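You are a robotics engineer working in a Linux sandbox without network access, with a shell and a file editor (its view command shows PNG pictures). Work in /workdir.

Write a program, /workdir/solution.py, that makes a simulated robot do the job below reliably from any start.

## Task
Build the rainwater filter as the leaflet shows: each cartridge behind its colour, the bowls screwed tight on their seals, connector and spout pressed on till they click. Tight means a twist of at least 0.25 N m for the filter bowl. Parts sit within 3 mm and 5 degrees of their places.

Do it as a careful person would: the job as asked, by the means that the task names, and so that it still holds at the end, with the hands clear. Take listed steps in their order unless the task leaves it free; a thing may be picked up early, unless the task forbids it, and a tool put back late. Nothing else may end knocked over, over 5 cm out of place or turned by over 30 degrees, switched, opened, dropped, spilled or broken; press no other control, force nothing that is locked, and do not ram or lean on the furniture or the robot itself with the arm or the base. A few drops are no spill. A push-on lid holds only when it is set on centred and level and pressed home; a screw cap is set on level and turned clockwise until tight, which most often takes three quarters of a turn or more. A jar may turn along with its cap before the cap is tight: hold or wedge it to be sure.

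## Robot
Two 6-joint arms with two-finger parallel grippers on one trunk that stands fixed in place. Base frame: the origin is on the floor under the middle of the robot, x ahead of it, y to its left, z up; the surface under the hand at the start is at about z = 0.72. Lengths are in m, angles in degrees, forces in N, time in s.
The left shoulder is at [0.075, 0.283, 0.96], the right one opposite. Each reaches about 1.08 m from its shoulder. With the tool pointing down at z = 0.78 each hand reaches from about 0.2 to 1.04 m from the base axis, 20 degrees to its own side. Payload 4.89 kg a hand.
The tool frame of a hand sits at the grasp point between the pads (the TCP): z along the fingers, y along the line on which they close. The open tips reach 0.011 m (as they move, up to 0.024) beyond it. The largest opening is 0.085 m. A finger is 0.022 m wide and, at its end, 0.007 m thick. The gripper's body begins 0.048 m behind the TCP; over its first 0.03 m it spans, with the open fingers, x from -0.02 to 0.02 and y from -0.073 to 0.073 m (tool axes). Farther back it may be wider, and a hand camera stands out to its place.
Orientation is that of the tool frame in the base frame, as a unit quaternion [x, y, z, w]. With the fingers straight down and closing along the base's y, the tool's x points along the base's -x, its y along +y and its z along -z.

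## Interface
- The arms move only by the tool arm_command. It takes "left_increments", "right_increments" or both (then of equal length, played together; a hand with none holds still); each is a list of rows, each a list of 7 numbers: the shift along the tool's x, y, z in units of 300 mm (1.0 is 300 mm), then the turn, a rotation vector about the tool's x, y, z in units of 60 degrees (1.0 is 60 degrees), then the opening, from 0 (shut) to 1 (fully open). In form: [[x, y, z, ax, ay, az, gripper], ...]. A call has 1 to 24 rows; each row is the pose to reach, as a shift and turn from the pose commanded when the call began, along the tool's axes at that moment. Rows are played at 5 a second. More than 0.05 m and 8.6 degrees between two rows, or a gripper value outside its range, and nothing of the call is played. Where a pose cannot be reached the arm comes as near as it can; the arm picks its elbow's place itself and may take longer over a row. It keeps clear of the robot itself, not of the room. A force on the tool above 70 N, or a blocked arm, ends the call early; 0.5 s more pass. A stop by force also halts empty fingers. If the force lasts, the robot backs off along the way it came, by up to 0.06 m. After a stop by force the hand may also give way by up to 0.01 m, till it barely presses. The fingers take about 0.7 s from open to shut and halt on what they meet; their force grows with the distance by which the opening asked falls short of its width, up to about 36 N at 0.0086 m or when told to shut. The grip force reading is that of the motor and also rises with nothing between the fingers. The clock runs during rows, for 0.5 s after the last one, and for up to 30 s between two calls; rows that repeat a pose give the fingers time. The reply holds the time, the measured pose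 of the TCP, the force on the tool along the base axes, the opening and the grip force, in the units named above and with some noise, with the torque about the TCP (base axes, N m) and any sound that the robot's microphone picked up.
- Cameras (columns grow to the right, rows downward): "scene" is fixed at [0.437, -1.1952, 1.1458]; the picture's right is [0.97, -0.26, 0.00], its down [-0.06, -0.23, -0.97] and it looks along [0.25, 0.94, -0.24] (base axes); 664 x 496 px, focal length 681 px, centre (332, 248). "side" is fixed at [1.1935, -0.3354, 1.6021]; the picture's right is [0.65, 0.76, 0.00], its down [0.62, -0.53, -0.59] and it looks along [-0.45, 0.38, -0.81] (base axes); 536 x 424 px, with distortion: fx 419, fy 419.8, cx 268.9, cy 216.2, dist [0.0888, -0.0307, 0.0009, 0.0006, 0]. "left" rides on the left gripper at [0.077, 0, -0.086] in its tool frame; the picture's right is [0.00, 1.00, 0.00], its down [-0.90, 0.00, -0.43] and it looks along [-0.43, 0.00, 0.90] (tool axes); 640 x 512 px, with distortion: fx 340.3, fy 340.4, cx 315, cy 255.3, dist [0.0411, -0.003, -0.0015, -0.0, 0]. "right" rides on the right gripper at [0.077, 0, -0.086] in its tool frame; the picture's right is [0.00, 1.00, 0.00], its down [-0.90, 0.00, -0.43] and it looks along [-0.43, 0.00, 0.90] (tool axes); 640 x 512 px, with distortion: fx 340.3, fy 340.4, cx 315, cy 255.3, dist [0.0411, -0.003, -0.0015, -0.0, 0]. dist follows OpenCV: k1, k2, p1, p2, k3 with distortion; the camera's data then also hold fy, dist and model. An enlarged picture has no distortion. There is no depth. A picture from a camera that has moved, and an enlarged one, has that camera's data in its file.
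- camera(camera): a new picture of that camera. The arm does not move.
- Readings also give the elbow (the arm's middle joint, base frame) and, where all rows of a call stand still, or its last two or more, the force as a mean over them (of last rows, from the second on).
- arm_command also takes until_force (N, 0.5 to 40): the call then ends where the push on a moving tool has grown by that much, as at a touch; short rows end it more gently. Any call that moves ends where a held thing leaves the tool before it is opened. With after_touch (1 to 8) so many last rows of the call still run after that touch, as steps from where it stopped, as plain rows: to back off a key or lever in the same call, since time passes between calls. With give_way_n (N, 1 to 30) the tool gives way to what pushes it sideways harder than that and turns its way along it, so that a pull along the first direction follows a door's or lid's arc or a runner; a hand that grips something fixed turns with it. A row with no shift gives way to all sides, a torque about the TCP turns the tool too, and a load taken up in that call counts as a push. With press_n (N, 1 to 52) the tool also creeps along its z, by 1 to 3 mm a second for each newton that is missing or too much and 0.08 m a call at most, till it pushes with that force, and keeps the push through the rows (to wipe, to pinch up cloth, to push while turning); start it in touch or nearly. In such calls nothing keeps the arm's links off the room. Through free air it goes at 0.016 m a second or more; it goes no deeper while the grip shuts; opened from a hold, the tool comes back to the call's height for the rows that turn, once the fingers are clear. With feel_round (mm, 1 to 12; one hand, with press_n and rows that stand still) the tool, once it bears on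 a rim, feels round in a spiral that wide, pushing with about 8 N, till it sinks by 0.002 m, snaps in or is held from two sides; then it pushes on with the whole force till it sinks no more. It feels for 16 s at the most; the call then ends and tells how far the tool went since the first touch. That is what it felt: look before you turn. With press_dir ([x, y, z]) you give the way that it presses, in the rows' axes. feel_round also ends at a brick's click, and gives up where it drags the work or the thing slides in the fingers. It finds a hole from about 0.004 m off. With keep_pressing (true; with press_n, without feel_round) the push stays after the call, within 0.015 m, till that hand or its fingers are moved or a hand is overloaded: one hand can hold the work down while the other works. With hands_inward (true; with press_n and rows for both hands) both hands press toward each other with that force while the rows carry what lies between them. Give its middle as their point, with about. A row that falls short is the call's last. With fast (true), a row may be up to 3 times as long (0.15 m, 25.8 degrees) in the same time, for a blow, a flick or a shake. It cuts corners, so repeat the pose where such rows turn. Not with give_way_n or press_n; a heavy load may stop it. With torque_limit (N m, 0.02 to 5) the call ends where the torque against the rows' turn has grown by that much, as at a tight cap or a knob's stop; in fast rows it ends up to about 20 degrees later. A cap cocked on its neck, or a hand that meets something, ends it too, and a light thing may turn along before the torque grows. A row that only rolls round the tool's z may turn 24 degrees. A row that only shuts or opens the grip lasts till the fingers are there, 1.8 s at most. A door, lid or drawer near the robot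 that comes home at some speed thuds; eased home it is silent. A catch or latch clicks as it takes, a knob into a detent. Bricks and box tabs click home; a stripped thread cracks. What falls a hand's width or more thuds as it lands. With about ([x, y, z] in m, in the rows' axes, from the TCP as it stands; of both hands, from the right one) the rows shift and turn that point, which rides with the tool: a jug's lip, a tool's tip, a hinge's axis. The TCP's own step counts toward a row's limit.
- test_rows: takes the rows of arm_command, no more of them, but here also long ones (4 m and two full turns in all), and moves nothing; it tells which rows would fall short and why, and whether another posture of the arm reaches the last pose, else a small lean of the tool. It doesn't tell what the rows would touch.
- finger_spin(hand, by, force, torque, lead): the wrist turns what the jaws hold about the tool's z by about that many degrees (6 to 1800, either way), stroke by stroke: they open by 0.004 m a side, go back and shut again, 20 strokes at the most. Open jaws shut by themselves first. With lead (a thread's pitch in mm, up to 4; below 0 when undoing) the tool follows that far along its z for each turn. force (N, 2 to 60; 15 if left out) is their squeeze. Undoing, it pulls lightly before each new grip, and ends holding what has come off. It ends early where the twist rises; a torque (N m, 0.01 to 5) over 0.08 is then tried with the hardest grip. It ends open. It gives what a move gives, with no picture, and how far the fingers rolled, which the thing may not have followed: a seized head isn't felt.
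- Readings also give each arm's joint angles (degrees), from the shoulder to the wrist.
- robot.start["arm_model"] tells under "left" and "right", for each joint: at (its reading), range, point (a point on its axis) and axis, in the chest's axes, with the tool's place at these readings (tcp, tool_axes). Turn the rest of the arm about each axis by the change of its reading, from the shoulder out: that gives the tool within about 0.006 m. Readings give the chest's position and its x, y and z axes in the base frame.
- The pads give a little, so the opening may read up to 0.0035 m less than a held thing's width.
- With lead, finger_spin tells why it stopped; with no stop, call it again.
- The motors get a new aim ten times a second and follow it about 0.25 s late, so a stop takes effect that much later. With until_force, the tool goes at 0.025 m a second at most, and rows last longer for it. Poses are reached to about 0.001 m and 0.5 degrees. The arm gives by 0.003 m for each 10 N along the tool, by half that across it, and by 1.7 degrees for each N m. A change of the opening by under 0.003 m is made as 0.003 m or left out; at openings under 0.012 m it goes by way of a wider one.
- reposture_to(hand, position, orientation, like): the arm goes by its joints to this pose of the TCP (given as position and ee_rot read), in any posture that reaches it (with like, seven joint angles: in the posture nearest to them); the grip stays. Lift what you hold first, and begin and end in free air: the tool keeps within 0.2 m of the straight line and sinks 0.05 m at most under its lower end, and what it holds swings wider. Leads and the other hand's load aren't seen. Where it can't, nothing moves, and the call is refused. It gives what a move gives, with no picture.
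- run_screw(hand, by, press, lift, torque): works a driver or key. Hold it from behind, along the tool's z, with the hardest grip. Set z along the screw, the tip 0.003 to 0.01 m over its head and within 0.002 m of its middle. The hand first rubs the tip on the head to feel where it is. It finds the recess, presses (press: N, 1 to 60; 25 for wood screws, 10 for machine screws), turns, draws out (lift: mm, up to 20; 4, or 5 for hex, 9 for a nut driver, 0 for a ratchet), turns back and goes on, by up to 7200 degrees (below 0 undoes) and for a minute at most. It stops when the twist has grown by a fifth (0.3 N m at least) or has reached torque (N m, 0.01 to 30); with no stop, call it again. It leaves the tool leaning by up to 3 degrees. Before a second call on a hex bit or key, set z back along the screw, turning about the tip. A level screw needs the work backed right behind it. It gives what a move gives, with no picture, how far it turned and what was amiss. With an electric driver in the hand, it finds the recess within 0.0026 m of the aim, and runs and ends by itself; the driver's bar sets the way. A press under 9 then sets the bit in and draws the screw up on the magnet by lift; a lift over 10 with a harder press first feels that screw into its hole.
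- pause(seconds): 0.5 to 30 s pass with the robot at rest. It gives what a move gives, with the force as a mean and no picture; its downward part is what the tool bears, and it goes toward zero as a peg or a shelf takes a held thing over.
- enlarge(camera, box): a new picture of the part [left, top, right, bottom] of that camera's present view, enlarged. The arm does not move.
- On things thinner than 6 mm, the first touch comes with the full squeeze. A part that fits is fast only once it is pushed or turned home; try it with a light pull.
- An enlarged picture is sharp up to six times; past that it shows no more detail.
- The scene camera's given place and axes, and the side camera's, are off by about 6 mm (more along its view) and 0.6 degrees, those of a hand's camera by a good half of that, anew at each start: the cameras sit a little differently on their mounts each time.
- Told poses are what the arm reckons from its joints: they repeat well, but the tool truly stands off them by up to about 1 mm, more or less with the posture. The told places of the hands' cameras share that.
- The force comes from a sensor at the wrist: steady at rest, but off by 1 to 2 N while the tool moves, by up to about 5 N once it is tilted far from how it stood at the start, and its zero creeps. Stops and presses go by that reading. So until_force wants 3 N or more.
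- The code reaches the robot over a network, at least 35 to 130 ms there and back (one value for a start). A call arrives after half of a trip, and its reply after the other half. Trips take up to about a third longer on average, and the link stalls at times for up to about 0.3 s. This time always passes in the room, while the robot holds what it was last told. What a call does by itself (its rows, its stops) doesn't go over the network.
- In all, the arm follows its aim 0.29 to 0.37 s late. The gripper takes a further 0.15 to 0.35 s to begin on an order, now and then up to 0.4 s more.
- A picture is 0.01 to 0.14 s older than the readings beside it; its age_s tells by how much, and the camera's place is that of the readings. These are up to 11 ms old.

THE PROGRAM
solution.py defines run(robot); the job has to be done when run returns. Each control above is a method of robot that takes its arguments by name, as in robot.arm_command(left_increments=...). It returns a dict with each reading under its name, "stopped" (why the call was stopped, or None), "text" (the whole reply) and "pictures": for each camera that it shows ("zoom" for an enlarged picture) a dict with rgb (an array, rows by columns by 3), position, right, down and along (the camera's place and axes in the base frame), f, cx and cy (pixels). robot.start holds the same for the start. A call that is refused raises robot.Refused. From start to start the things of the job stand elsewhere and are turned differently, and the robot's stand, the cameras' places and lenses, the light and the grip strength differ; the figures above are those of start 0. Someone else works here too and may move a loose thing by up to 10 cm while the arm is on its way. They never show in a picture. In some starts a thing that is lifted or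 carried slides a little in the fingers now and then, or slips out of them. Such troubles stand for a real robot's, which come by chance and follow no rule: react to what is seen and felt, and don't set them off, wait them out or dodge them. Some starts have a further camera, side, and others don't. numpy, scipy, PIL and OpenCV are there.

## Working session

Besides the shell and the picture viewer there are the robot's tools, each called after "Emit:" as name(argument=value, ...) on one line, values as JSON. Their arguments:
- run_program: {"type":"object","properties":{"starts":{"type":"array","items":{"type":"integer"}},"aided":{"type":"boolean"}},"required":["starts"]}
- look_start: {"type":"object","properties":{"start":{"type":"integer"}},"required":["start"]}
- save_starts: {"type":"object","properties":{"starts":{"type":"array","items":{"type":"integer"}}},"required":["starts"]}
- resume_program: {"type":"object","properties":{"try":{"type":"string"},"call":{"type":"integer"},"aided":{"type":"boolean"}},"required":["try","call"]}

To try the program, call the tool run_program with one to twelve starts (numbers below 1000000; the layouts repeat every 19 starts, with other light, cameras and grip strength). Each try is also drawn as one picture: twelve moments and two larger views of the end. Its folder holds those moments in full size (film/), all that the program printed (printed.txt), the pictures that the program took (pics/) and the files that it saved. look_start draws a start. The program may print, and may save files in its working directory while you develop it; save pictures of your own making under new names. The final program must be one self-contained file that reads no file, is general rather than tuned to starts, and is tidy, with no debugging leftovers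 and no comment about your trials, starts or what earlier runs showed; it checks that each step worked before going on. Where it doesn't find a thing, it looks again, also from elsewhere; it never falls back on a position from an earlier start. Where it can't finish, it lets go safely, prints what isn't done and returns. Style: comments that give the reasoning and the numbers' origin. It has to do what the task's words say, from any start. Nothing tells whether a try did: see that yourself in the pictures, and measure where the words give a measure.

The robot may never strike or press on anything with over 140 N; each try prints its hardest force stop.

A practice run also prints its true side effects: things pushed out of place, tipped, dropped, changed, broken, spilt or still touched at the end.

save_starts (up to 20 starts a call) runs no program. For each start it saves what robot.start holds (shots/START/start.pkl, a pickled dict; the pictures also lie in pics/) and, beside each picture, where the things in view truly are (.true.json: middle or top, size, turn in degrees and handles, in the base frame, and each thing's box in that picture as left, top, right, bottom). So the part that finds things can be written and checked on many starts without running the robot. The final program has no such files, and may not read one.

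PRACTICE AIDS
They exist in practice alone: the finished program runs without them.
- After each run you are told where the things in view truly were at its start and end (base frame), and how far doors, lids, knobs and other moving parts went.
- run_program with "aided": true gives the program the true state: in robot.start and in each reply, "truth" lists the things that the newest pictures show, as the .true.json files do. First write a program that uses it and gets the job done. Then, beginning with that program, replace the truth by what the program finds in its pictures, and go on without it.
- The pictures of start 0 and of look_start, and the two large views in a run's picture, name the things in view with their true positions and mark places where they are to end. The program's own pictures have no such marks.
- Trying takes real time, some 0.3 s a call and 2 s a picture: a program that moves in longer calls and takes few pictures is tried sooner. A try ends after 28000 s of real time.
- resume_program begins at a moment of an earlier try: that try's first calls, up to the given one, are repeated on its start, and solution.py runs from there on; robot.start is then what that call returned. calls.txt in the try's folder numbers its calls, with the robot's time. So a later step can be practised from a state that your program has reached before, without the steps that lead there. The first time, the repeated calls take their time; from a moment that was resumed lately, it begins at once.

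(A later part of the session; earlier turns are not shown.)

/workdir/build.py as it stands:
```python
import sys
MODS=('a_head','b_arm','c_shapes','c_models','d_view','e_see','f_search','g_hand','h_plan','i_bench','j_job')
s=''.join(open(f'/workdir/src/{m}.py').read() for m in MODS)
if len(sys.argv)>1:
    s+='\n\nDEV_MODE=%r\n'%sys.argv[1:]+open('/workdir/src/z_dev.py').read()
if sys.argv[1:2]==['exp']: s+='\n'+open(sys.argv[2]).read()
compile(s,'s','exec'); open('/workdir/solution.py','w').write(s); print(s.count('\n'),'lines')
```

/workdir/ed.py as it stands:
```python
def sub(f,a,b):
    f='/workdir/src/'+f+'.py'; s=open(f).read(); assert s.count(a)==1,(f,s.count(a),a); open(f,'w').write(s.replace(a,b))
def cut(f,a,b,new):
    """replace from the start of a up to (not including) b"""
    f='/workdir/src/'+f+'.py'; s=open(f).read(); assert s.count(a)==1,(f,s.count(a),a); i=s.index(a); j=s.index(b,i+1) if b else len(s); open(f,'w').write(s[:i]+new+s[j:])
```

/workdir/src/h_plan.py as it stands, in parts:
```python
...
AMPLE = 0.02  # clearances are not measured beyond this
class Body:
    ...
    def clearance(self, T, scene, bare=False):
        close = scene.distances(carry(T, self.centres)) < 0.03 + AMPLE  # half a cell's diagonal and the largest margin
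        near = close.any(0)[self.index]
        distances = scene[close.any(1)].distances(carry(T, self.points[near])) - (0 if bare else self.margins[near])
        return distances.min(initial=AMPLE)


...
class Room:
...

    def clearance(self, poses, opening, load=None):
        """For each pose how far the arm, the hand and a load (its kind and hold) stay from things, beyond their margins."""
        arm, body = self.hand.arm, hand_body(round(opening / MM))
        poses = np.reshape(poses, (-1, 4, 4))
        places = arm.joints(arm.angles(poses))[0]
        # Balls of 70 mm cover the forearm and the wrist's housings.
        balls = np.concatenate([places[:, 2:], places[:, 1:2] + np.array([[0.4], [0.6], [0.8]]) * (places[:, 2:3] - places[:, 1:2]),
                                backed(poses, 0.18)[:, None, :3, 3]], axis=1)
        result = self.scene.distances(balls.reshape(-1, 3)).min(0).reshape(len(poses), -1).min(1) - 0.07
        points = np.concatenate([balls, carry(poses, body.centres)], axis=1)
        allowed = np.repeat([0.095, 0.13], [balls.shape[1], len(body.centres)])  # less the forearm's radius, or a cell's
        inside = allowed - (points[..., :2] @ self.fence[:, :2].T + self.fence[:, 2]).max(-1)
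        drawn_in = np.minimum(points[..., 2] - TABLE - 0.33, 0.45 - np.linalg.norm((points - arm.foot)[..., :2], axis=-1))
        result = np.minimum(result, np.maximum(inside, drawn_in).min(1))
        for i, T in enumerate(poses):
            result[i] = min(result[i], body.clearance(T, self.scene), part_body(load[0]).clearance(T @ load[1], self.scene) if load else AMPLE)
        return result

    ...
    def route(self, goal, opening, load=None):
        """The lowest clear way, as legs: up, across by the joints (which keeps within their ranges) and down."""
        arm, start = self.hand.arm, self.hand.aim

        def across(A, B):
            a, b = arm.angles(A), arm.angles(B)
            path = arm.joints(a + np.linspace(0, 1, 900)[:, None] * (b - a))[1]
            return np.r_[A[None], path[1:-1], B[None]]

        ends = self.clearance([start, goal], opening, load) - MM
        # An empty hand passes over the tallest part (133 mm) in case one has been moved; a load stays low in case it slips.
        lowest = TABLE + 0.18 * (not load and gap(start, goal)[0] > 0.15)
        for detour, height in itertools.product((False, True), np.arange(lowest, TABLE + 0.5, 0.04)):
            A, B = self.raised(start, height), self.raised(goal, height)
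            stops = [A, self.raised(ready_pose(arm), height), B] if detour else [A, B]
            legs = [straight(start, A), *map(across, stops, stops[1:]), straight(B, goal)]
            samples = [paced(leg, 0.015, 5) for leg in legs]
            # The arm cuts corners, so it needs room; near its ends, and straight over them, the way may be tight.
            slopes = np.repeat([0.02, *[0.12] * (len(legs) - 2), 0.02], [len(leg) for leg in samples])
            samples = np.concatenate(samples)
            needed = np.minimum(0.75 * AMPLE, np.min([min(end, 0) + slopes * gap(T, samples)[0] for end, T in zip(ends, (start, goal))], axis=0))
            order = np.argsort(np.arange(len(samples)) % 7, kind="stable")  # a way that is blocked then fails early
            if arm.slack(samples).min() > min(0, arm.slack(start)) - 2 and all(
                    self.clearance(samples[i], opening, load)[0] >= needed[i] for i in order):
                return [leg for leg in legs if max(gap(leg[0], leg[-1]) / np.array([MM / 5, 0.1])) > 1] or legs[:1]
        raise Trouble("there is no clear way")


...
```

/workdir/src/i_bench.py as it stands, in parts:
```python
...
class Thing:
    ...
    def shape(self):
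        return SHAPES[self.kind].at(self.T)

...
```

```bash
cd /workdir; cat o2.txt | tail -4 | cut -c1-330; cat > /tmp/e.py <<'E'
from ed import *
sub('h_plan','''    def clearance(self, poses, opening, load=None):
        """For each pose how far the arm, the hand and a load (its kind and hold) stay from things, beyond their margins."""''','''    def clearance(self, poses, opening, load=None, leeway=0):
        """For each pose how far the arm, the hand and a load (its kind and hold) stay from things, beyond their margins.
        Leeway moves the bound on the left outward.""" ''' .rstrip())
sub('h_plan','''np.repeat([0.095, 0.13], [balls.shape[1], len(body.centres)])  #''','''np.repeat([0.095, 0.13], [balls.shape[1], len(body.centres)]) + leeway  #''')
sub('h_plan','''self.clearance(samples[i], opening, load)[0] >= needed[i]''','''self.clearance(samples[i], opening, load, 1.5 * AMPLE)[0] >= needed[i]''')
E
PYTHONPATH=. python3 /tmp/e.py; sed -n 36,62p src/h_plan.py
(timeout 560 python3 mock.py 196 206 207 > o1.txt 2>&1 &) ; timeout 560 python3 mock.py 201 208 199 191 > o2.txt 2>&1; sleep 60; cat o1.txt o2.txt
```

```text
202 12  sea:l38(0,0) sea:l38(0,0) spo:l67(8,13)>set sea:l69(26,0) whi:l0(0,0) blu:l19(0,0) bla:l1(0,0) bow:l11(0,0) [l0/330] bow:l14(0,0) [l0/330] bow:l84(24,24) [l0/330] con:l24(0,0) spo:l289(4,4)>set t109 spo:l263(39,55)>base0 t3 spo:l112(35,35) rows 1362 maxy 0.72 cpu 118
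203 13  sea:r38(0,0) sea:r38(0,0) sea:r38(0,0) whi:l35(8,8) blu:l1(0,0) bla:l0(0,0) bow:l31(8,8) [l8/168] bow:l11(0,0) [l0/330] bow:l11(0,0) [l0/330] con:r183(45,45) spo:r350(20,75)>base20 t4 spo:r124(35,35) spo:r113(35,35) rows 1218 maxy 0.50 cpu 11
204 14  sea:r38(0,0) sea:r38(0,0) sea:r37(0,0) whi:l16(0,0) blu:l1(0,0) bla:l1(0,0) bow:l11(0,0) [l0/330] bow:l11(0,0) [l0/330] bow:l12(0,0) [l0/330] con:r23(0,0) spo:r326(36,60)>base-60 spo:r127(35,35) spo:r107(35,35) rows 1293 maxy 0.52 cpu 11
205 15  sea:l53(0,0) sea:r52(0,0) sea:r37(0,0) bla:l15(0,0) blu:l2(0,0) whi:l0(0,0) bow:l11(0,0) [l0/330] bow:l11(0,0) [l0/330] bow:l11(0,0) [l0/330] con:r41(8,8) spo:r361(10,4)>set t45 spo:l310(39,55)>base0 t4 spo:l122(35,35) rows 1370 maxy 0.55 cpu 56
    return Body(points, np.full(len(points), MM))


class Room:
    """What one hand has to keep clear of. A railing, 0.3 m higher than the table, runs 0.15 m or more beyond the things
    on the left, with a tall post on it beside the table. So the arm keeps within that distance of the ground that it
    knows, except to the right, and except over the railing's height where it is drawn in to its shoulder."""

    def __init__(self, hand, scene, ground):
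        right = unit(np.cross(ground.mean(0), EZ))
        self.hand, self.scene, self.fence = hand, scene, ConvexHull(np.r_[ground, ground + 0.4 * right][:, :2]).equations

    def clearance(self, poses, opening, load=None, leeway=0):
        """For each pose how far the arm, the hand and a load (its kind and hold) stay from things, beyond their margins.
        Leeway moves the bound on the left outward."""
        arm, body = self.hand.arm, hand_body(round(opening / MM))
        poses = np.reshape(poses, (-1, 4, 4))
        places = arm.joints(arm.angles(poses))[0]
        # Balls of 70 mm cover the forearm and the wrist's housings.
        balls = np.concatenate([places[:, 2:], places[:, 1:2] + np.array([[0.4], [0.6], [0.8]]) * (places[:, 2:3] - places[:, 1:2]),
                                backed(poses, 0.18)[:, None, :3, 3]], axis=1)
        result = self.scene.distances(balls.reshape(-1, 3)).min(0).reshape(len(poses), -1).min(1) - 0.07
        points = np.concatenate([balls, carry(poses, body.centres)], axis=1)
        allowed = np.repeat([0.095, 0.13], [balls.shape[1], len(body.centres)]) + leeway  # less the forearm's radius, or a cell's
        inside = allowed - (points[..., :2] @ self.fence[:, :2].T + self.fence[:, 2]).max(-1)
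        drawn_in = np.minimum(points[..., 2] - TABLE - 0.33, 0.45 - np.linalg.norm((points - arm.foot)[..., :2], axis=-1))
        result = np.minimum(result, np.maximum(inside, drawn_in).min(1))
196 6  sea:r37(0,0) sea:r38(0,0) sea:r37(0,0) whi:l36(8,8) blu:l1(0,0) bla:l1(0,0) bow:l11(0,0) [l0/330] bow:l11(0,0) [l0/330] bow:l16(0,0) [l0/330] con:r51(8,8) spo:r350(5,4)>set t72 spo:r285(34,60)>base0 spo:r107(35,35) rows 1258 maxy 0.47 cpu 80
201 11  sea:r43(0,0) sea:r38(0,0) sea:r38(0,0) whi:l16(0,0) blu:l3(0,0) bla:l2(0,0) bow:l11(0,0) [l0/330] bow:l11(0,0) [l0/330] bow:l18(0,0) [l0/330] con:r29(0,0)>set t3 con:l23(0,0) spo:r146(0,0)>base0 t4 spo:r116(35,35) rows 1284 maxy 0.47 cpu 13
208 18  sea:r30(0,0) sea:r27(0,0) sea:r26(0,0) bla:r21(8,8) blu:l16(0,0) whi:l1(0,0) bow:l51(16,16) [l8/126] bow:l11(0,0) [l0/330] bow:l13(0,0) [l0/330] con:r21(0,0) spo:r305(45,45)>base0 t3 spo:r155(45,45) rows 1181 maxy 0.54 cpu 9
199 9  sea:r38(0,0) sea:r38(0,0) sea:r37(0,0) whi:l16(0,0) blu:l1(0,0) bla:l3(0,0) bow:l11(0,0) [l0/330] bow:l11(0,0) [l0/330] bow:l11(0,0) [l0/330] con:r22(0,0) spo:r138(0,0)>base0 spo:r110(35,35) rows 1153 maxy 0.48 cpu 8
191 1  sea:r39(0,0) sea:r37(0,0) sea:r38(0,0) bla:l16(0,0) blu:l0(0,0) whi:l1(0,0) bow:l31(8,8) [l0/330] bow:l11(0,0) [l0/330] bow:l11(0,0) [l0/330] con:r22(0,0) spo:r231(16,16)>base0 t3 spo:l134(35,35) rows 1182 maxy 0.49 cpu 9
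```

```bash
cd /workdir; sleep 20; cat o1.txt | cut -c1-330; python3 build.py full; python3 -c "import solution"; cat summ2.py | head -40; cat lg.sh
```

```text
196 6  sea:r37(0,0) sea:r38(0,0) sea:r37(0,0) whi:l36(8,8) blu:l1(0,0) bla:l1(0,0) bow:l11(0,0) [l0/330] bow:l11(0,0) [l0/330] bow:l16(0,0) [l0/330] con:r51(8,8) spo:r350(5,4)>set t72 spo:r285(34,60)>base0 spo:r107(35,35) rows 1258 maxy 0.47 cpu 80
2060 lines
import json,pickle,sys
for s in map(int,sys.argv[1:]):
    t=json.load(open(f'shots/{s}/pics/000_scene.true.json'))['things']
    st=pickle.load(open(f'shots/{s}/start.pkl','rb'))
    print('==',s,s%19,list(st['pictures']),st['left_position'],st['right_position'], st['pictures']['scene']['position'],st['pictures']['scene']['f'],st['pictures']['left']['f'],st['pictures']['left']['rgb'].shape,st['pictures']['left'].get('dist'))
    for x in t:
        if x['name'] in('filter base','swivel spout'): print('   ',x['name'],x['centre'],x['yaw'],x['tilt'])
#!/bin/bash
# lg.sh start from to [pattern to drop]
d=$(ls -d /workdir/runs/*_start$1 | tail -1)
awk -v a=$2 -v b=$3 '$1+0>=a && $1+0<=b' $d/log.txt | grep -vE "${4:-\. camera}" | sed -E 's/ +/ /g; s/\[ /[/g; s/ yaw -?0.0//; s/ tilt 0.0//; s/\|h0.0 t0.0//; s/until_force/uf/; s/the force on the tool changed by as much as was asked/TOUCH/; s/stopped: //; s/ Tz-?0.0[0-3]//' | cut -c1-${W:-170}
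```

Emit:
run_program(starts=[197,203,194,198,205,207], aided=true)

```text
start 197: the program ran to its end; ended at 2050 s after 1209 calls; force stops 0; side effects: none; picture: runs/026_start197/film.png
truly, at the start (base frame, m): filter base middle [0.797, -0.128, 0.754], turned -5.0 degrees; bowl seal middle [0.663, -0.358, 0.735], turned -97.0 degrees; white cartridge middle [0.868, 0.131, 0.77], turned -80.0 degrees; bowl seal middle [0.748, -0.368, 0.735], turned -97.0 degrees; blue cartridge middle [0.817, 0.057, 0.77], turned -128.0 degrees; bowl seal middle [0.832, -0.378, 0.735], turned -97.0 degrees; black cartridge middle [0.748, 0.197, 0.77], turned -85.0 degrees; filter bowl middle [0.668, 0.254, 0.78], turned 158.0 degrees; filter bowl middle [0.776, 0.327, 0.78], turned -109.0 degrees; filter bowl middle [0.904, 0.334, 0.78], turned -1.0 degrees; hose connector middle [0.826, -0.476, 0.748], turned 170.0 degrees; swivel spout middle [0.901, -0.299, 0.728], turned 2.0 degrees; seal rest middle [0.748, -0.368, 0.726], turned -7.0 degrees; spout stand middle [0.922, -0.267, 0.735], turned -97.0 degrees
truly, at the end (base frame, m): filter base middle [0.795, -0.126, 0.754], turned -5.0 degrees; bowl seal middle [0.885, -0.133, 0.752], turned -88.0 degrees; white cartridge middle [0.706, -0.119, 0.818], turned -100.0 degrees; bowl seal middle [0.796, -0.126, 0.752], turned -68.0 degrees; blue cartridge middle [0.795, -0.126, 0.818], turned -147.0 degrees; bowl seal middle [0.706, -0.118, 0.752], turned -70.0 degrees; black cartridge middle [0.885, -0.133, 0.818], turned 144.0 degrees; filter bowl middle [0.885, -0.133, 0.815], turned 92.0 degrees; filter bowl middle [0.706, -0.118, 0.815], turned -149.0 degrees; filter bowl middle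 [0.795, -0.126, 0.815], turned -47.0 degrees; hose connector middle [0.64, -0.113, 0.783], turned -163.0 degrees; swivel spout middle [0.975, -0.14, 0.822], turned -5.0 degrees
black cartridge: it does not go on
black cartridge: it slipped out of the fingers
the filter is built

start 203: the program ran to its end; ended at 872 s after 460 calls; force stops 0; side effects: none; picture: runs/026_start203/film.png
truly, at the start (base frame, m): filter base middle [0.761, 0.008, 0.754], turned 176.0 degrees; bowl seal middle [0.6, -0.271, 0.735], turned -81.0 degrees; white cartridge middle [0.844, 0.276, 0.77], turned -103.0 degrees; bowl seal middle [0.684, -0.258, 0.735], turned -81.0 degrees; blue cartridge middle [0.714, 0.196, 0.77], turned -90.0 degrees; bowl seal middle [0.768, -0.245, 0.735], turned -81.0 degrees; black cartridge middle [0.702, 0.121, 0.77], turned -62.0 degrees; filter bowl middle [0.621, 0.373, 0.78], turned -71.0 degrees; filter bowl middle [0.728, 0.385, 0.78], turned -78.0 degrees; filter bowl middle [0.965, 0.299, 0.78], turned -72.0 degrees; hose connector middle [0.853, -0.369, 0.748], turned -170.0 degrees; swivel spout middle [0.869, -0.214, 0.734], turned 11.0 degrees; seal rest middle [0.684, -0.258, 0.726], turned 9.0 degrees
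truly, at the end (base frame, m): filter base middle [0.76, 0.009, 0.754], turned 176.0 degrees; bowl seal middle [0.85, 0.002, 0.752], turned -68.0 degrees; white cartridge middle [0.85, 0.002, 0.818], turned -122.0 degrees; bowl seal middle [0.76, 0.009, 0.752], turned -54.0 degrees; blue cartridge middle [0.76, 0.009, 0.818], turned -108.0 degrees; bowl seal middle [0.671, 0.016, 0.752], turned -53.0 degrees; black cartridge middle [0.67, 0.016, 0.818], turned -65.0 degrees; filter bowl middle [0.76, 0.009, 0.815], turned -111.0 degrees; filter bowl middle [0.67, 0.015, 0.815], turned -118.0 degrees; filter bowl middle [0.85, 0.002, 0.815], turned -97.0 degrees; hose connector middle [0.916, -0.003, 0.783], turned -82.0 degrees; swivel spout middle [0.58, 0.022, 0.822], turned 176.0 degrees
the filter is built

start 194: the program ran to its end; ended at 29 s after 15 calls; force stops 0; side effects: none; picture: runs/026_start194/film.png
truly, at the start (base frame, m): filter base middle [0.574, 0.392, 0.754], turned 151.0 degrees; bowl seal middle [0.692, 0.108, 0.735], turned -73.0 degrees; white cartridge middle [0.566, 0.719, 0.77], turned -21.0 degrees; bowl seal middle [0.773, 0.133, 0.735], turned -73.0 degrees; blue cartridge middle [0.386, 0.601, 0.77], turned -13.0 degrees; bowl seal middle [0.854, 0.158, 0.735], turned -73.0 degrees; black cartridge middle [0.587, 0.601, 0.77], turned -21.0 degrees; filter bowl middle [0.21, 0.59, 0.78], turned -26.0 degrees; filter bowl middle [0.333, 0.696, 0.78], turned -40.0 degrees; filter bowl middle [0.391, 0.765, 0.78], turned -46.0 degrees; hose connector middle [0.94, 0.258, 0.748], turned -55.0 degrees; swivel spout middle [0.958, 0.324, 0.728], turned -90.0 degrees; seal rest middle [0.773, 0.133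, 0.726], turned 17.0 degrees
truly, at the end (base frame, m): filter base middle [0.574, 0.392, 0.754], turned 151.0 degrees; bowl seal middle [0.692, 0.108, 0.735], turned -73.0 degrees; white cartridge middle [0.566, 0.719, 0.77], turned -21.0 degrees; bowl seal middle [0.773, 0.133, 0.735], turned -73.0 degrees; blue cartridge middle [0.386, 0.601, 0.77], turned -13.0 degrees; bowl seal middle [0.854, 0.158, 0.735], turned -73.0 degrees; black cartridge middle [0.587, 0.601, 0.77], turned -21.0 degrees; filter bowl middle [0.21, 0.59, 0.78], turned -26.0 degrees; filter bowl middle [0.333, 0.696, 0.78], turned -40.0 degrees; filter bowl middle [0.391, 0.765, 0.78], turned -46.0 degrees; hose connector middle [0.94, 0.258, 0.748], turned -55.0 degrees; swivel spout middle [0.958, 0.324, 0.728], turned -90.0 degrees
giving up: there is no clear way
not done: the whole filter

start 198: the program ran to its end; ended at 862 s after 448 calls; force stops 0; side effects: none; picture: runs/026_start198/film.png
truly, at the start (base frame, m): filter base middle [0.754, 0.038, 0.754], turned 31.0 degrees; bowl seal middle [0.591, -0.35, 0.735], turned -90.0 degrees; white cartridge middle [0.868, 0.263, 0.77], turned -102.0 degrees; bowl seal middle [0.676, -0.351, 0.735], turned -90.0 degrees; blue cartridge middle [0.603, 0.254, 0.77], turned -80.0 degrees; bowl seal middle [0.761, -0.352, 0.735], turned -90.0 degrees; black cartridge middle [0.716, 0.235, 0.77], turned -131.0 degrees; filter bowl middle [0.603, 0.349, 0.78], turned -80.0 degrees; filter bowl middle [0.748, 0.316, 0.78], turned -72.0 degrees; filter bowl middle [0.85, 0.384, 0.78], turned -91.0 degrees; hose connector middle [0.922, -0.452, 0.748], turned 177.0 degrees; swivel spout middle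 [0.891, -0.343, 0.728], turned 58.0 degrees; seal rest middle [0.676, -0.351, 0.726], turned 0.0 degrees; spout stand middle [0.89, -0.2, 0.735], turned -90.0 degrees
truly, at the end (base frame, m): filter base middle [0.753, 0.039, 0.754], turned 31.0 degrees; bowl seal middle [0.83, 0.085, 0.752], turned -121.0 degrees; white cartridge middle [0.676, -0.008, 0.818], turned -130.0 degrees; bowl seal middle [0.677, -0.008, 0.752], turned -57.0 degrees; blue cartridge middle [0.753, 0.039, 0.818], turned -93.0 degrees; bowl seal middle [0.753, 0.039, 0.752], turned -52.0 degrees; black cartridge middle [0.83, 0.086, 0.818], turned -158.0 degrees; filter bowl middle [0.753, 0.039, 0.815], turned -115.0 degrees; filter bowl middle [0.83, 0.086, 0.815], turned -93.0 degrees; filter bowl middle [0.677, -0.008, 0.815], turned -138.0 degrees; hose connector middle [0.62, -0.042, 0.783], turned -151.0 degrees; swivel spout middle [0.908, 0.133, 0.822], turned 31.0 degrees
the filter is built

start 205: the program ran to its end; ended at 1071 s after 528 calls; force stops 0; side effects: none; picture: runs/026_start205/film.png
truly, at the start (base frame, m): filter base middle [0.747, 0.118, 0.754], turned 0.0 degrees; bowl seal middle [0.61, -0.29, 0.735], turned -84.0 degrees; white cartridge middle [0.903, 0.267, 0.77], turned 160.0 degrees; bowl seal middle [0.695, -0.282, 0.735], turned -84.0 degrees; blue cartridge middle [0.626, 0.286, 0.77], turned -104.0 degrees; bowl seal middle [0.779, -0.273, 0.735], turned -84.0 degrees; black cartridge middle [0.731, 0.264, 0.77], turned -71.0 degrees; filter bowl middle [0.634, 0.371, 0.78], turned -92.0 degrees; filter bowl middle [0.751, 0.438, 0.78], turned -110.0 degrees; filter bowl middle [0.821, 0.34, 0.78],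 turned -86.0 degrees; hose connector middle [0.977, -0.298, 0.748], turned 152.0 degrees; swivel spout middle [0.786, -0.106, 0.735], turned 5.0 degrees; seal rest middle [0.695, -0.282, 0.726], turned 6.0 degrees; spout stand middle [0.77, -0.082, 0.735], turned -69.0 degrees
truly, at the end (base frame, m): filter base middle [0.746, 0.119, 0.754], turned 0.0 degrees; bowl seal middle [0.837, 0.12, 0.752], turned -52.0 degrees; white cartridge middle [0.657, 0.118, 0.818], turned 77.0 degrees; bowl seal middle [0.746, 0.119, 0.752], turned -52.0 degrees; blue cartridge middle [0.746, 0.119, 0.818], turned -147.0 degrees; bowl seal middle [0.656, 0.118, 0.752], turned -51.0 degrees; black cartridge middle [0.836, 0.12, 0.818], turned -85.0 degrees; filter bowl middle [0.746, 0.119, 0.815], turned -128.0 degrees; filter bowl middle [0.836, 0.12, 0.815], turned -146.0 degrees; filter bowl middle [0.656, 0.118, 0.815], turned -104.0 degrees; hose connector middle [0.59, 0.118, 0.783], turned -176.0 degrees; swivel spout middle [0.927, 0.12, 0.822], turned 0.0 degrees
white cartridge: it slipped out of the fingers
white cartridge: no hand can bring it there
white cartridge: no hand can bring it there
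white cartridge: no hand can bring it there
white cartridge: no hand can bring it there
white cartridge: it slipped out of the fingers
bowl: it slipped out of the fingers
the filter is built

start 207: the program ran to its end; ended at 910 s after 478 calls; force stops 0; side effects: none; picture: runs/026_start207/film.png
truly, at the start (base frame, m): filter base middle [0.794, -0.012, 0.754], turned 178.0 degrees; bowl seal middle [0.702, -0.332, 0.735], turned -82.0 degrees; white cartridge middle [0.807, 0.163, 0.77], turned -101.0 degrees; bowl seal middle [0.787, -0.32, 0.735], turned -82.0 degrees; blue cartridge middle [0.703, 0.164, 0.77], turned -90.0 degrees; bowl seal middle [0.871, -0.308, 0.735], turned -82.0 degrees; black cartridge middle [0.819, 0.087, 0.77], turned -84.0 degrees; filter bowl middle [0.672, 0.336, 0.78], turned -81.0 degrees; filter bowl middle [0.794, 0.267, 0.78], turned -56.0 degrees; filter bowl middle [0.991, 0.284, 0.78], turned 140.0 degrees; hose connector middle [1.053, -0.385, 0.748], turned 75.0 degrees; swivel spout middle [0.93, -0.205, 0.735], turned -177.0 degrees; seal rest middle [0.787, -0.32, 0.726], turned 8.0 degrees
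truly, at the end (base frame, m): filter base middle [0.79, -0.01, 0.754], turned 178.0 degrees; bowl seal middle [0.7, -0.006, 0.752], turned -53.0 degrees; white cartridge middle [0.88, -0.013, 0.818], turned -116.0 degrees; bowl seal middle [0.79, -0.009, 0.752], turned -52.0 degrees; blue cartridge middle [0.79, -0.01, 0.818], turned -106.0 degrees; bowl seal middle [0.88, -0.013, 0.752], turned -112.0 degrees; black cartridge middle [0.7, -0.007, 0.818], turned -85.0 degrees; filter bowl middle [0.79, -0.01, 0.815], turned -105.0 degrees; filter bowl middle [0.88, -0.012, 0.815], turned -78.0 degrees; filter bowl middle [0.7, -0.007, 0.815], turned 116.0 degrees; hose connector middle [0.946, -0.014, 0.783], turned 165.0 degrees; swivel spout middle [0.61, -0.004, 0.822], turned 178.0 degrees
the filter is built
```

```bash
cd /workdir; grep -c leant runs/026_*/log.txt; W=200 ./lg.sh 194 0 100 'camera|enlarge'; grep -nE "STEP|PRINT|PLAN|DONE" runs/026_start197/log.txt | cut -c1-190
```

```text
runs/026_start194/log.txt:0
runs/026_start197/log.txt:0
runs/026_start198/log.txt:0
runs/026_start203/log.txt:0
runs/026_start205/log.txt:0
runs/026_start207/log.txt:0
 1 4 . r 14 (369.7 -306.2 1149.4|h179.9 t170.2) w85.1 F [-0.5 0.4 0. ] 
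 2 6 . l 8 (369.0 426.4 1019.9|h144.3 t180.0) w85.1 F [0.3 0.6 1. ] Tz0.04 
 4 10 . l 15 (368.9 426.4 1020.0|h-131.1 t179.7) w85.1 F [-0.1 0.5 1.4] 
 6 13 . l 15 (369.0 426.5 1019.9|h-45.9 t179.7) w85.1 F [0.2 1.1 0.5] 
 8 16 . l 12 (368.8 425.6 1020.1|h-100.7 t155.3) w85.1 F [-1.1 0. -0.3] Tz-0.07 
 10 20 . l 13 (368.3 426.5 1100.3|h-160.6 t164.9) w85.1 F [0.2 0.4 -0.2] 
 12 22 . l 9 (368.4 425.9 1180.3|h-131.0 t165.1) w85.1 F [0.2 -0.2 0. ] 
 14 28 . l 10 (370.1 306.1 1149.3|h-179.9 t170.2) w85.1 F [-0.5 0.1 1.1] cpu2.4 
 14 28 PRINT giving up: there is no clear way
 15 29 . r 3 (370.1 -307.1 1150.7|h179.9 t169.8) w85.1 F [-0.6 0. 0.4] 
 15 29 PRINT not done: the whole filter
 15 29 END real 42 cpu 3
93:  31    82 ==== STEP seal x 0.09 mem 328
110:  35    91 PLAN seal (663.9 -357.6 733.0|h-1.0 t0.0) right cost 38 grip (0.0 26.3 25.8|h180.0 t180.0) way drop final
144:  54   126   DONE seal 0 err [ 0.1  0.3 -0.6] yaw 0.0 tilt 0.0
145:  54   126 ==== STEP seal x 0.0 mem 328
146:  54   126 PLAN seal (748.3 -367.5 733.0|h-1.0 t0.0) right cost 38 grip (-6.8 -25.4 25.8|h165.0 t180.0) way drop final
181:  73   158   DONE seal 0 err [-0.7  0.3 -0.4] yaw 0.0 tilt 0.0
182:  73   158 ==== STEP seal x -0.09 mem 328
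183:  73   158 PLAN seal (833.1 -377.1 733.0|h-1.0 t0.0) right cost 38 grip (-6.8 -25.4 25.8|h165.0 t180.0) way drop final
220:  92   189   DONE seal 0 err [-0.7 -0.4 -0.2] yaw 0.0 tilt 0.0
221:  92   189 ==== STEP black cartridge x 0.09 mem 328
222:  92   189 PLAN black cartridge (749.3 197.9 720.0|h-1.0 t0.0) right cost 20 grip (-1.2 -0.7 96.2|h-150.0 t172.0) way set final
408: 260   442 PRINT black cartridge: it does not go on
1010: 849  1347 PRINT black cartridge: it slipped out of the fingers
1032: 855  1357 PLAN black cartridge (729.1 67.1 739.9|h-37.6 t90.1) right cost 139 grip (0.0 8.7 83.7|h90.0 t135.0) way set final
1068: 878  1398   DONE black cartridge 0 err [ 0.2  0.3 -0.4] yaw 0.0 tilt 180.0
1069: 878  1398 ==== STEP blue cartridge x 0.0 mem 328
1070: 878  1398 PLAN blue cartridge (817.7 57.6 720.0|h-1.0 t0.0) right cost 19 grip (0.0 0.0 96.3|h-150.0 t180.0) way set final
1104: 899  1428   DONE blue cartridge 0 err [ 0.7  0.5 -0.4] yaw 0.0 tilt 0.0
1105: 899  1428 ==== STEP white cartridge x -0.09 mem 328
1106: 899  1428 PLAN white cartridge (869.3 131.4 720.0|h-1.0 t0.0) left cost 16 grip (0.0 0.0 96.3|h165.0 t180.0) way set final
1140: 921  1465   DONE white cartridge 0 err [-0.2 -0.2 -0.3] yaw 0.0 tilt 0.0
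1141: 921  1465 ==== STEP bowl x 0.09 mem 328
1142: 921  1465 PLAN bowl (668.8 254.8 720.0|h-1.0 t0.0) right cost 49 grip (-1.1 -1.1 117.7|h-135.0 t172.0) way screw final
1223: 985  1592   DONE bowl 1085.6295299193703 err [ 1.  -0.6 -0.6] yaw 0.0 tilt 0.0
1224: 985  1592 ==== STEP bowl x 0.0 mem 328
1225: 985  1592 PLAN bowl (906.8 337.0 720.0|h-1.0 t0.0) left cost 67 grip (-3.0 0.0 117.4|h180.0 t164.0) way screw final
1306:1051  1723   DONE bowl 1084.9803215082602 err [ 1.2  0.6 -0.6] yaw 0.0 tilt 0.0
1307:1051  1723 ==== STEP bowl x -0.09 mem 328
1308:1051  1723 PLAN bowl (777.7 328.6 720.0|h-1.0 t0.0) left cost 26 grip (0.0 0.0 117.8|h180.0 t180.0) way screw final
1389:1116  1850   DONE bowl 1085.900051646102 err [-0.3 -0.6 -0.6] yaw 0.0 tilt 0.0
1390:1116  1850 ==== STEP connector x -0.156 mem 328
1391:1116  1850 PLAN connector (826.0 -475.2 720.0|h-1.0 t0.0) right cost 22 grip (0.0 0.0 71.1|h165.0 t180.0) way press final
1426:1139  1892   DONE connector 0 err [-0.7  0.4  0.4] yaw 0.0 tilt 0.0
1427:1139  1892 ==== STEP spout x 0.156 mem 328
1428:1139  1892 PLAN spout (872.7 -233.4 733.4|h3.0 t94.0) right cost 392 grip (0.0 19.4 75.6|h90.0 t125.0) way slide (923.1 -265.8 732.0|h89.0 t0.0)
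1466:1163  1963 PLAN spout (923.8 -265.3 732.0|h88.8 t0.0) right cost 234 grip (-2.2 0.0 88.0|h-0.0 t172.0) way slide (950.3 -137.4 754.9|h-4.6 t0.0)
1516:1193  2020 PLAN spout (951.9 -137.4 756.1|h-2.8 t0.0) right cost 154 grip (-0.0 -16.7 58.7|h-90.0 t135.0) way twist final
1537:1208  2045   DONE spout 0 err [ 0.7 -0.3 -1.5] yaw 0.3 tilt 0.0
1539:1209  2050 PRINT the filter is built
```

```bash
cd /workdir; tail -qn1 runs/026_*/log.txt; W=190 ./lg.sh 197 92 125 'camera|enlarge'; echo ...;  W=190 ./lg.sh 197 256 282 'camera|enlarge'; echo ...; W=190 ./lg.sh 197 843 879 'camera|enlarge|refine'
```

```text
  15    29 END real 42 cpu 3
1209  2050 END real 3340 cpu 103
 448   862 END real 1492 cpu 113
 460   872 END real 1539 cpu 56
 528  1071 END real 1718 cpu 111
 478   910 END real 1611 cpu 126
 92 189 refine base [92] rating 0.68 moved [-0.3 0.5 0.2] (796.9 -127.2 720.1|h-4.5 t0.0) err [-0.1 0.8 1.4] yaw 0.5
 92 189 refine base [92] rating 0.68 moved [-0.3 0.5 0.2] (796.9 -127.1 720.1|h-4.5 t0.0) err [-0.1 0.9 1.4] yaw 0.5
 92 189 refine base [92, 85, 73] rating 0.61 moved [0.1 -0.4 -0. ] (797.0 -127.6 720.0|h-4.5 t0.0) err [-0. 0.4 1.3] yaw 0.5
 92 189 sealpose off [1.5 0.9 0.2] tilt 0.1 err [0.8 0.5 -0. ]
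 92 189 DONE seal 0 err [-0.7 -0.4 -0.2]
 92 189 ==== STEP black cartridge x 0.09 mem 328
 92 189 PLAN black cartridge (749.3 197.9 720.0|h-1.0 t0.0) right cost 20 grip (-1.2 -0.7 96.2|h-150.0 t172.0) way set final
 93 193 . r 14 (736.1 190.4 915.0|h-151.3 t172.1) w56.0 F [0.1 -0.4 -0.8] cpu1.2 
 94 193 refine black cartridge [94] rating 0.69 moved [-0.8 0.1 0. ] (748.5 197.9 720.0|h-1.0 t0.0) err [0.5 0.9 -0.3]
 94 193 refine black cartridge [94] rating 0.68 moved [-0.8 0.1 0. ] (748.5 197.9 720.0|h-1.0 t0.0) err [0.5 0.9 -0.3]
 94 193 refine bowl [94] rating 0.61 moved [-1.4 -0.2 0. ] (667.4 254.6 720.0|h-1.0 t0.0) err [-0.6 0.6 -0.5]
 94 193 refine bowl [94] rating 0.65 moved [-0.9 0.1 0. ] (905.9 337.1 720.0|h-1.0 t0.0) err [1.9 3.1 -0.5]
 94 193 refine blue cartridge [94] rating 0.69 moved [-0.1 -0.2 0. ] (817.7 57.4 720.0|h-1.0 t0.0) err [0.6 0.4 -0.3]
 94 193 refine white cartridge [94] rating 0.57 moved [-1. -0.2 0. ] (868.3 131.3 720.0|h-1.0 t0.0) err [0.3 0.3 -0.3]
 95 195 . r 6 (741.9 194.6 861.1|h-150.8 t171.7) w56.0 F [-0.5 -0.3 -0.3] 
 96 195 refine black cartridge [96] rating 0.66 moved [0.3 0.2 0. ] (748.8 198.1 720.0|h-1.0 t0.0) err [0.8 1.1 -0.3]
 96 195 refine black cartridge [96] rating 0.67 moved [0.3 0.2 0. ] (748.8 198.1 720.0|h-1.0 t0.0) err [0.8 1.1 -0.3]
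 96 195 refine black cartridge [96, 94] rating 0.67 moved [-0.1 -0.1 0. ] (748.7 198.1 720.0|h-1.0 t0.0) err [0.6 1.1 -0.3]
 97 197 . r 3 (742.7 194.8 855.6|h-150.8 t171.7) w56.0 F [-0.7 0.2 0. ] Tz-0.04 
 98 200 . r 12 {'uf': 4} (747.8 197.6 816.0|h-150.8 t171.7) w56.0 F [-0.2 -0.1 -0.5] 
 100 202 . r 1 (747.9 197.3 816.3|h-150.8 t171.8) w39.7 F [0.7 0.2 -0.6] 
 101 203 . r 1 (747.9 197.3 816.3|h-150.8 t171.8) w39.7 F [0.5 0.2 -0.6] 
 102 205 . r 6 (748.0 197.0 855.9|h-150.8 t171.8) w39.1 F [-0.4 0.5 -1.5] Tz-0.05 
 103 210 . r 22 (885.8 -135.2 903.9|h-169.7 t171.9) w39.1 F [0.1 -0.3 -0.7] 
 104 210 refine base [104] rating 0.70 moved [0.7 -0.1 -0.1] (797.7 -127.7 719.9|h-4.4 t0.0) err [0.7 0.3 1.2] yaw 0.6
 104 210 refine base [104] rating 0.70 moved [0.8 -0.1 -0.1] (797.8 -127.7 719.9|h-4.5 t0.0) err [0.8 0.3 1.2] yaw 0.5
 104 210 refine base [104, 92, 85] rating 0.64 moved [-0.8 0.2 0.1] (797.0 -127.4 720.0|h-4.5 t0.0) err [0. 0.6 1.3] yaw 0.5
 104 210 hold black cartridge q0.56 w166 moved [1. 0. 0.5] (887.7 -135.3 808.1|h-19.9 t0.3) err [1.6 1. 21.9] tilt 1.0
 105 212 . r 3 (884.9 -135.7 891.0|h-169.3 t172.0) w39.1 F [0.2 0. -1.3] 
 106 213 . r 3 (884.9 -135.6 886.8|h-169.3 t172.1) w39.1 F [-0.4 -0.3 -0.7] 
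 107 214 . r 6 {'uf': 4} (885.4 -135.3 885.9|h-169.3 t172.0) w39.1 F [0.3 -0.1 0.1] stopped in row 4 (right hand): TOUCH; the commanded pose now lies on the row's line, as far along as the t
 108 216 . r 6 {'press_n': 7} (885.6 -134.8 885.8|h-169.3 t171.8) w39.1 F [0.7 -0.3 5.9] 
 109 218 . r 5 {'press_n': 1} (885.5 -134.8 885.9|h-169.3 t171.9) w39.1 F [0.6 -0.3 -0.1] 
 110 219 . r 3 (885.5 -134.7 886.6|h-169.3 t172.0) w39.1 F [0.2 -0.4 -1. ] 
 111 220 . r 3 (883.6 -135.2 886.4|h-169.3 t171.8) w38.9 F [0.6 -0.7 -1.1] 
 112 222 . r 6 {'uf': 4} (883.9 -135.1 886.1|h-169.3 t171.9) w38.9 F [1. -0.4 -0.3] stopped in row 4 (right hand): TOUCH; the commanded pose now lies on the row's line, as far along as the t
 113 224 . r 6 {'press_n': 7} (884.0 -135.3 886.0|h-169.3 t171.6) w38.9 F [1.6 0.3 5.9] 
 114 225 . r 5 {'press_n': 1} (883.9 -135.4 886.0|h-169.3 t171.9) w38.9 F [0.7 -0.5 -0.3] 
 115 227 . r 3 (884.0 -135.4 886.0|h-169.3 t171.9) w38.9 F [0.6 0. -0.5] 
 116 228 . r 3 (885.3 -134.4 887.3|h-169.8 t172.0) w38.9 F [0.3 -0.5 -0.9] 
 117 229 . r 6 {'uf': 4} (885.6 -134.3 886.2|h-169.8 t171.9) w38.9 F [0.2 -0.6 -0.4] stopped in row 4 (right hand): TOUCH; the commanded pose now lies on the row's line, as far along as the 
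 118 231 . r 6 {'press_n': 7} (886.0 -134.2 886.1|h-169.8 t171.8) w38.9 F [0.5 -0.8 6.4] 
 119 233 . r 5 {'press_n': 1} (885.5 -134.7 886.1|h-169.8 t171.9) w38.9 F [0.7 -0.4 0.1] 
 120 234 . r 3 (885.3 -134.9 886.5|h-169.8 t171.9) w38.9 F [0.7 0. -0.9] 
 121 235 . r 3 (886.1 -135.4 886.2|h-169.3 t171.9) w38.9 F [0.4 -0.1 -1.1] 
 122 237 . r 6 {'uf': 4} (885.3 -135.3 886.0|h-169.2 t171.8) w38.9 F [-0.3 1.1 -0.6] stopped in row 4 (right hand): TOUCH; the commanded pose now lies on the row's line, as far along as the 
 123 239 . r 6 {'press_n': 7} (885.7 -135.6 885.9|h-169.3 t171.7) w38.9 F [0.4 1.3 5.5] 
 124 240 . r 5 {'press_n': 1} (885.7 -135.5 885.9|h-169.3 t171.9) w38.9 F [-0.2 0.6 0.1] 
 125 242 . r 3 (885.7 -135.4 885.9|h-169.3 t171.9) w38.9 F [-0.2 0.6 -0.4] 
...
 256 435 . r 6 {'uf': 4} (887.5 -133.9 885.7|h-169.3 t171.6) w38.3 F [0.3 -0.5 -0.1] Tz-0.04 stopped in row 4 (right hand): TOUCH; the commanded pose now lies on the row's line, as far along
 257 437 . r 6 {'press_n': 7} (887.4 -134.1 885.6|h-169.3 t171.5) w38.3 F [-0.8 -0.9 6.3] 
 258 439 . r 5 {'press_n': 1} (887.5 -134.1 885.7|h-169.3 t171.5) w38.3 F [-1.4 -0.9 0.1] 
 259 440 . r 3 (887.3 -133.9 886.4|h-169.3 t171.5) w38.3 F [-0.4 -0.8 -0.9] 
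 260 442 . r 4 (885.5 -134.7 903.8|h-169.4 t171.7) w38.3 F [0.9 -0.2 -0.8] 
 260 442 PRINT black cartridge: it does not go on
 261 447 . r 22 (749.0 198.3 855.7|h-151.1 t171.9) w38.3 F [-0.1 -0.1 -0.6] 
 262 447 hold black cartridge q0.56 w164 moved [-0.8 -0.3 -0.4] (749.4 199.0 759.5|h-1.2 t0.6) err [1.8 1.1 21.2] tilt 1.0
 263 448 . r 3 (748.7 196.9 844.1|h-151.1 t171.5) w38.3 F [0.7 0.1 -0.8] 
 264 450 . r 3 (748.7 197.0 839.4|h-151.1 t171.5) w38.3 F [0. -0.1 -0.8] 
 265 451 . r 6 {'uf': 4} (748.3 197.3 837.4|h-151.0 t171.4) w38.3 F [0.1 -0.3 0.3] Tz-0.04 stopped in row 4 (right hand): TOUCH; the commanded pose now lies on the row's line, as far along a
 266 453 . r 6 {'press_n': 7} (748.4 197.2 837.4|h-151.0 t171.3) w38.3 F [-0.9 -1.2 6.3] Tz-0.04 
 267 454 . r 5 {'press_n': 1} (748.4 197.3 837.4|h-151.0 t171.3) w38.3 F [0.1 -0.3 -0.2] 
 268 456 . r 3 (748.5 197.1 838.9|h-151.0 t171.4) w38.3 F [0.3 -0.4 -1.2] 
 269 457 . r 3 (747.3 197.0 839.0|h-151.0 t171.4) w38.3 F [0. -0.5 -1.5] Tz-0.05 
 270 458 . r 6 {'uf': 4} (746.8 196.9 837.3|h-151.0 t171.3) w38.3 F [0.1 -0.1 -0.4] stopped in row 4 (right hand): TOUCH; the commanded pose now lies on the row's line, as far along as the t
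 271 460 . r 6 {'press_n': 7} (746.9 196.8 837.3|h-151.0 t171.3) w38.3 F [-0.8 -1.2 6.1] 
 272 462 . r 5 {'press_n': 1} (746.9 196.9 837.3|h-151.0 t171.3) w38.3 F [0.3 0. -0.6] 
 273 463 . r 3 (747.0 196.6 838.6|h-151.0 t171.4) w38.3 F [0.2 -0.2 -1.2] 
 274 465 . r 3 (748.8 197.7 839.4|h-150.5 t171.4) w38.3 F [-0.2 -0.6 -1. ] 
 275 466 . r 6 {'uf': 4} (748.7 197.9 837.4|h-150.5 t171.4) w38.3 F [-0.1 -0.1 0.1] Tz-0.05 stopped in row 4 (right hand): TOUCH; the commanded pose now lies on the row's line, as far along 
 276 468 . r 6 {'press_n': 7} (748.7 197.8 837.4|h-150.5 t171.3) w38.3 F [-1. -0.6 5. ] Tz-0.06 
 277 470 . r 5 {'press_n': 1} (748.8 197.9 837.4|h-150.5 t171.4) w38.3 F [-0.4 0.2 0.4] Tz-0.06 
 278 471 . r 3 (748.7 197.7 839.3|h-150.5 t171.4) w38.3 F [-0.5 0.1 -1.1] Tz-0.06 
 279 472 . r 3 (749.2 195.7 838.9|h-151.0 t171.4) w38.3 F [-0.2 -0.1 -1.5] 
 280 474 . r 6 {'uf': 4} (749.2 195.7 837.6|h-151.0 t171.4) w38.3 F [-0.5 1. -1. ] Tz-0.05 stopped in row 4 (right hand): TOUCH; the commanded pose now lies on the row's line, as far along a
 281 475 . r 6 {'press_n': 7} (749.2 195.6 837.6|h-151.0 t171.3) w38.3 F [-1.7 -0.3 6.1] Tz-0.04 
 282 477 . r 5 {'press_n': 1} (749.3 195.7 837.6|h-151.0 t171.3) w38.3 F [-0.7 0.9 -0.4] Tz-0.05 
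...
 843 1337 hold black cartridge q0.67 w185 moved [-0.4 -0.4 -2.3] (622.6 -10.4 757.5|h-0.2 t1.2) err [0.4 1. 5.2] tilt 1.0
 844 1339 . r 3 (620.4 -12.2 859.9|h-150.0 t166.5) w38.3 F [-0.9 0.6 -1.3] Tz-0.05 
 845 1340 . r 4 (620.6 -12.3 854.3|h-150.0 t166.5) w38.3 F [-0.8 0.8 -1.3] Tz-0.07 
 846 1342 . r 6 {'uf': 4} (620.2 -12.3 845.4|h-149.6 t166.4) w38.3 F [-0.8 1. -1.4] Tz-0.06 
 847 1344 . r 7 {'uf': 4} (620.6 -12.0 837.2|h-149.6 t166.4) w38.3 F [-0.8 0.9 0.3] Tz-0.06 stopped in row 5 (right hand): TOUCH; the commanded pose now lies on the row's line, as far along 
 848 1346 . r 7 (620.2 -12.3 871.4|h-150.0 t166.4) w38.3 F [-1.2 1.5 -1.7] Tz-0.08 
 849 1347 . r 16 (673.1 -93.5 920.3|h-161.2 t166.3) w0.0 F [-1.7 1.4 -0.4] Tz-0.09 stopped in row 6 (right hand): the held thing left the tool
 849 1347 PRINT black cartridge: it slipped out of the fingers
 849 1347 seek black cartridge
 850 1351 . r 13 (645.0 -50.9 903.4|h127.4 t179.7) w85.3 F [-0.2 0.4 -0.4] 
 852 1354 . r 15 (636.6 -123.5 904.1|h-142.8 t179.8) w85.3 F [-0.6 1.6 -0.4] 
 853 1354 find black cartridge False (677.1 -91.7 809.3|h-11.3 t0.1) 
 854 1357 . r 9 (583.3 -80.1 994.2|h172.3 t179.8) w85.3 F [-1.3 0.2 -0.7] 
 855 1357 find black cartridge True (729.1 67.1 739.9|h-37.6 t90.1) err [-0.3 0.7 -0.1] tilt 90.0
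 855 1357 PLAN black cartridge (729.1 67.1 739.9|h-37.6 t90.1) right cost 139 grip (0.0 8.7 83.7|h90.0 t135.0) way set final
 856 1362 . r 13 (642.7 -54.8 908.7|h93.0 t149.4) w56.3 F [-0.9 1.3 -1.4] Tz-0.16 cpu1.8 
 857 1366 . r 12 (635.4 -56.0 819.3|h52.3 t134.9) w56.3 F [-0.2 1.7 -1.2] Tz-0.17 
 859 1368 . r 6 (658.7 -25.5 779.4|h52.3 t134.9) w56.3 F [-0.6 1.7 -2.1] Tz-0.23 
 861 1369 . r 3 (660.7 -22.8 776.0|h52.3 t134.5) w56.3 F [-0.7 1.5 -1.7] Tz-0.23 
 862 1372 . r 13 {'uf': 4} (677.9 -0.0 747.9|h52.3 t134.5) w56.3 F [-0.7 1.4 -1.3] Tz-0.21 
 864 1375 . r 1 (678.0 -0.1 747.7|h52.3 t134.5) w38.9 F [-0.8 1.5 -1.4] Tz-0.21 
 865 1376 . r 1 (677.9 -0.1 747.7|h52.3 t134.5) w38.9 F [-0.6 1. -1.3] Tz-0.17 
 866 1377 . r 6 (677.9 -0.3 788.2|h52.4 t134.6) w38.9 F [0.1 1.8 -3.4] Tz-0.19 
 867 1381 . r 13 (787.0 -60.7 858.0|h121.6 t136.5) w38.9 F [-1.8 1.8 -1.9] Tz-0.32 
 868 1384 . r 13 (878.8 -136.0 891.9|h-169.8 t134.9) w38.9 F [-0.8 2.3 -1.2] Tz-0.31 
 869 1384 hold black cartridge q0.86 w150 moved [2.1 0.8 -0.7] (889.0 -133.7 807.2|h100.3 t0.8) err [1.4 1. -0. ] tilt 178.0
 870 1386 . r 3 (877.8 -136.5 880.6|h-169.1 t135.4) w38.9 F [-1.3 2. -0.5] Tz-0.26 
 871 1387 . r 3 (878.2 -136.7 875.3|h-168.9 t135.7) w38.9 F [-0.6 1.6 -0.4] Tz-0.21 
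 872 1389 . r 6 {'uf': 4} (878.3 -136.8 866.1|h-168.9 t135.7) w38.9 F [-0.6 2.3 0. ] Tz-0.29 
 873 1391 . r 7 {'uf': 4} (878.4 -136.9 853.6|h-168.9 t135.7) w38.9 F [-1. 1.7 0.7] Tz-0.23 stopped in row 7 (right hand): TOUCH; the commanded pose now lies on the row's line, as far along 
 874 1392 . r 1 (878.4 -137.0 853.6|h-168.9 t135.7) w44.1 F [-1.2 1.6 0.3] Tz-0.23 
 875 1393 . r 1 (878.4 -136.9 853.6|h-168.9 t135.7) w44.1 F [-1. 1.6 0. ] Tz-0.22 
 876 1395 . r 8 (831.1 -146.0 903.6|h-168.9 t135.7) w44.1 F [-0.6 1.6 -0.5] Tz-0.23 
 877 1398 . r 9 (879.6 -137.5 911.3|h-160.8 t179.8) w85.3 F [-0.7 0.8 -0.2] 
 878 1398 DONE black cartridge 0 err [0.2 0.3 -0.4] tilt 180.0
 878 1398 ==== STEP blue cartridge x 0.0 mem 328
 878 1398 PLAN blue cartridge (817.7 57.6 720.0|h-1.0 t0.0) right cost 19 grip (0.0 0.0 96.3|h-150.0 t180.0) way set final
 879 1400 . r 9 (817.6 57.8 915.9|h-151.1 t179.9) w56.3 F [-0.5 0.8 -0.7] 
```

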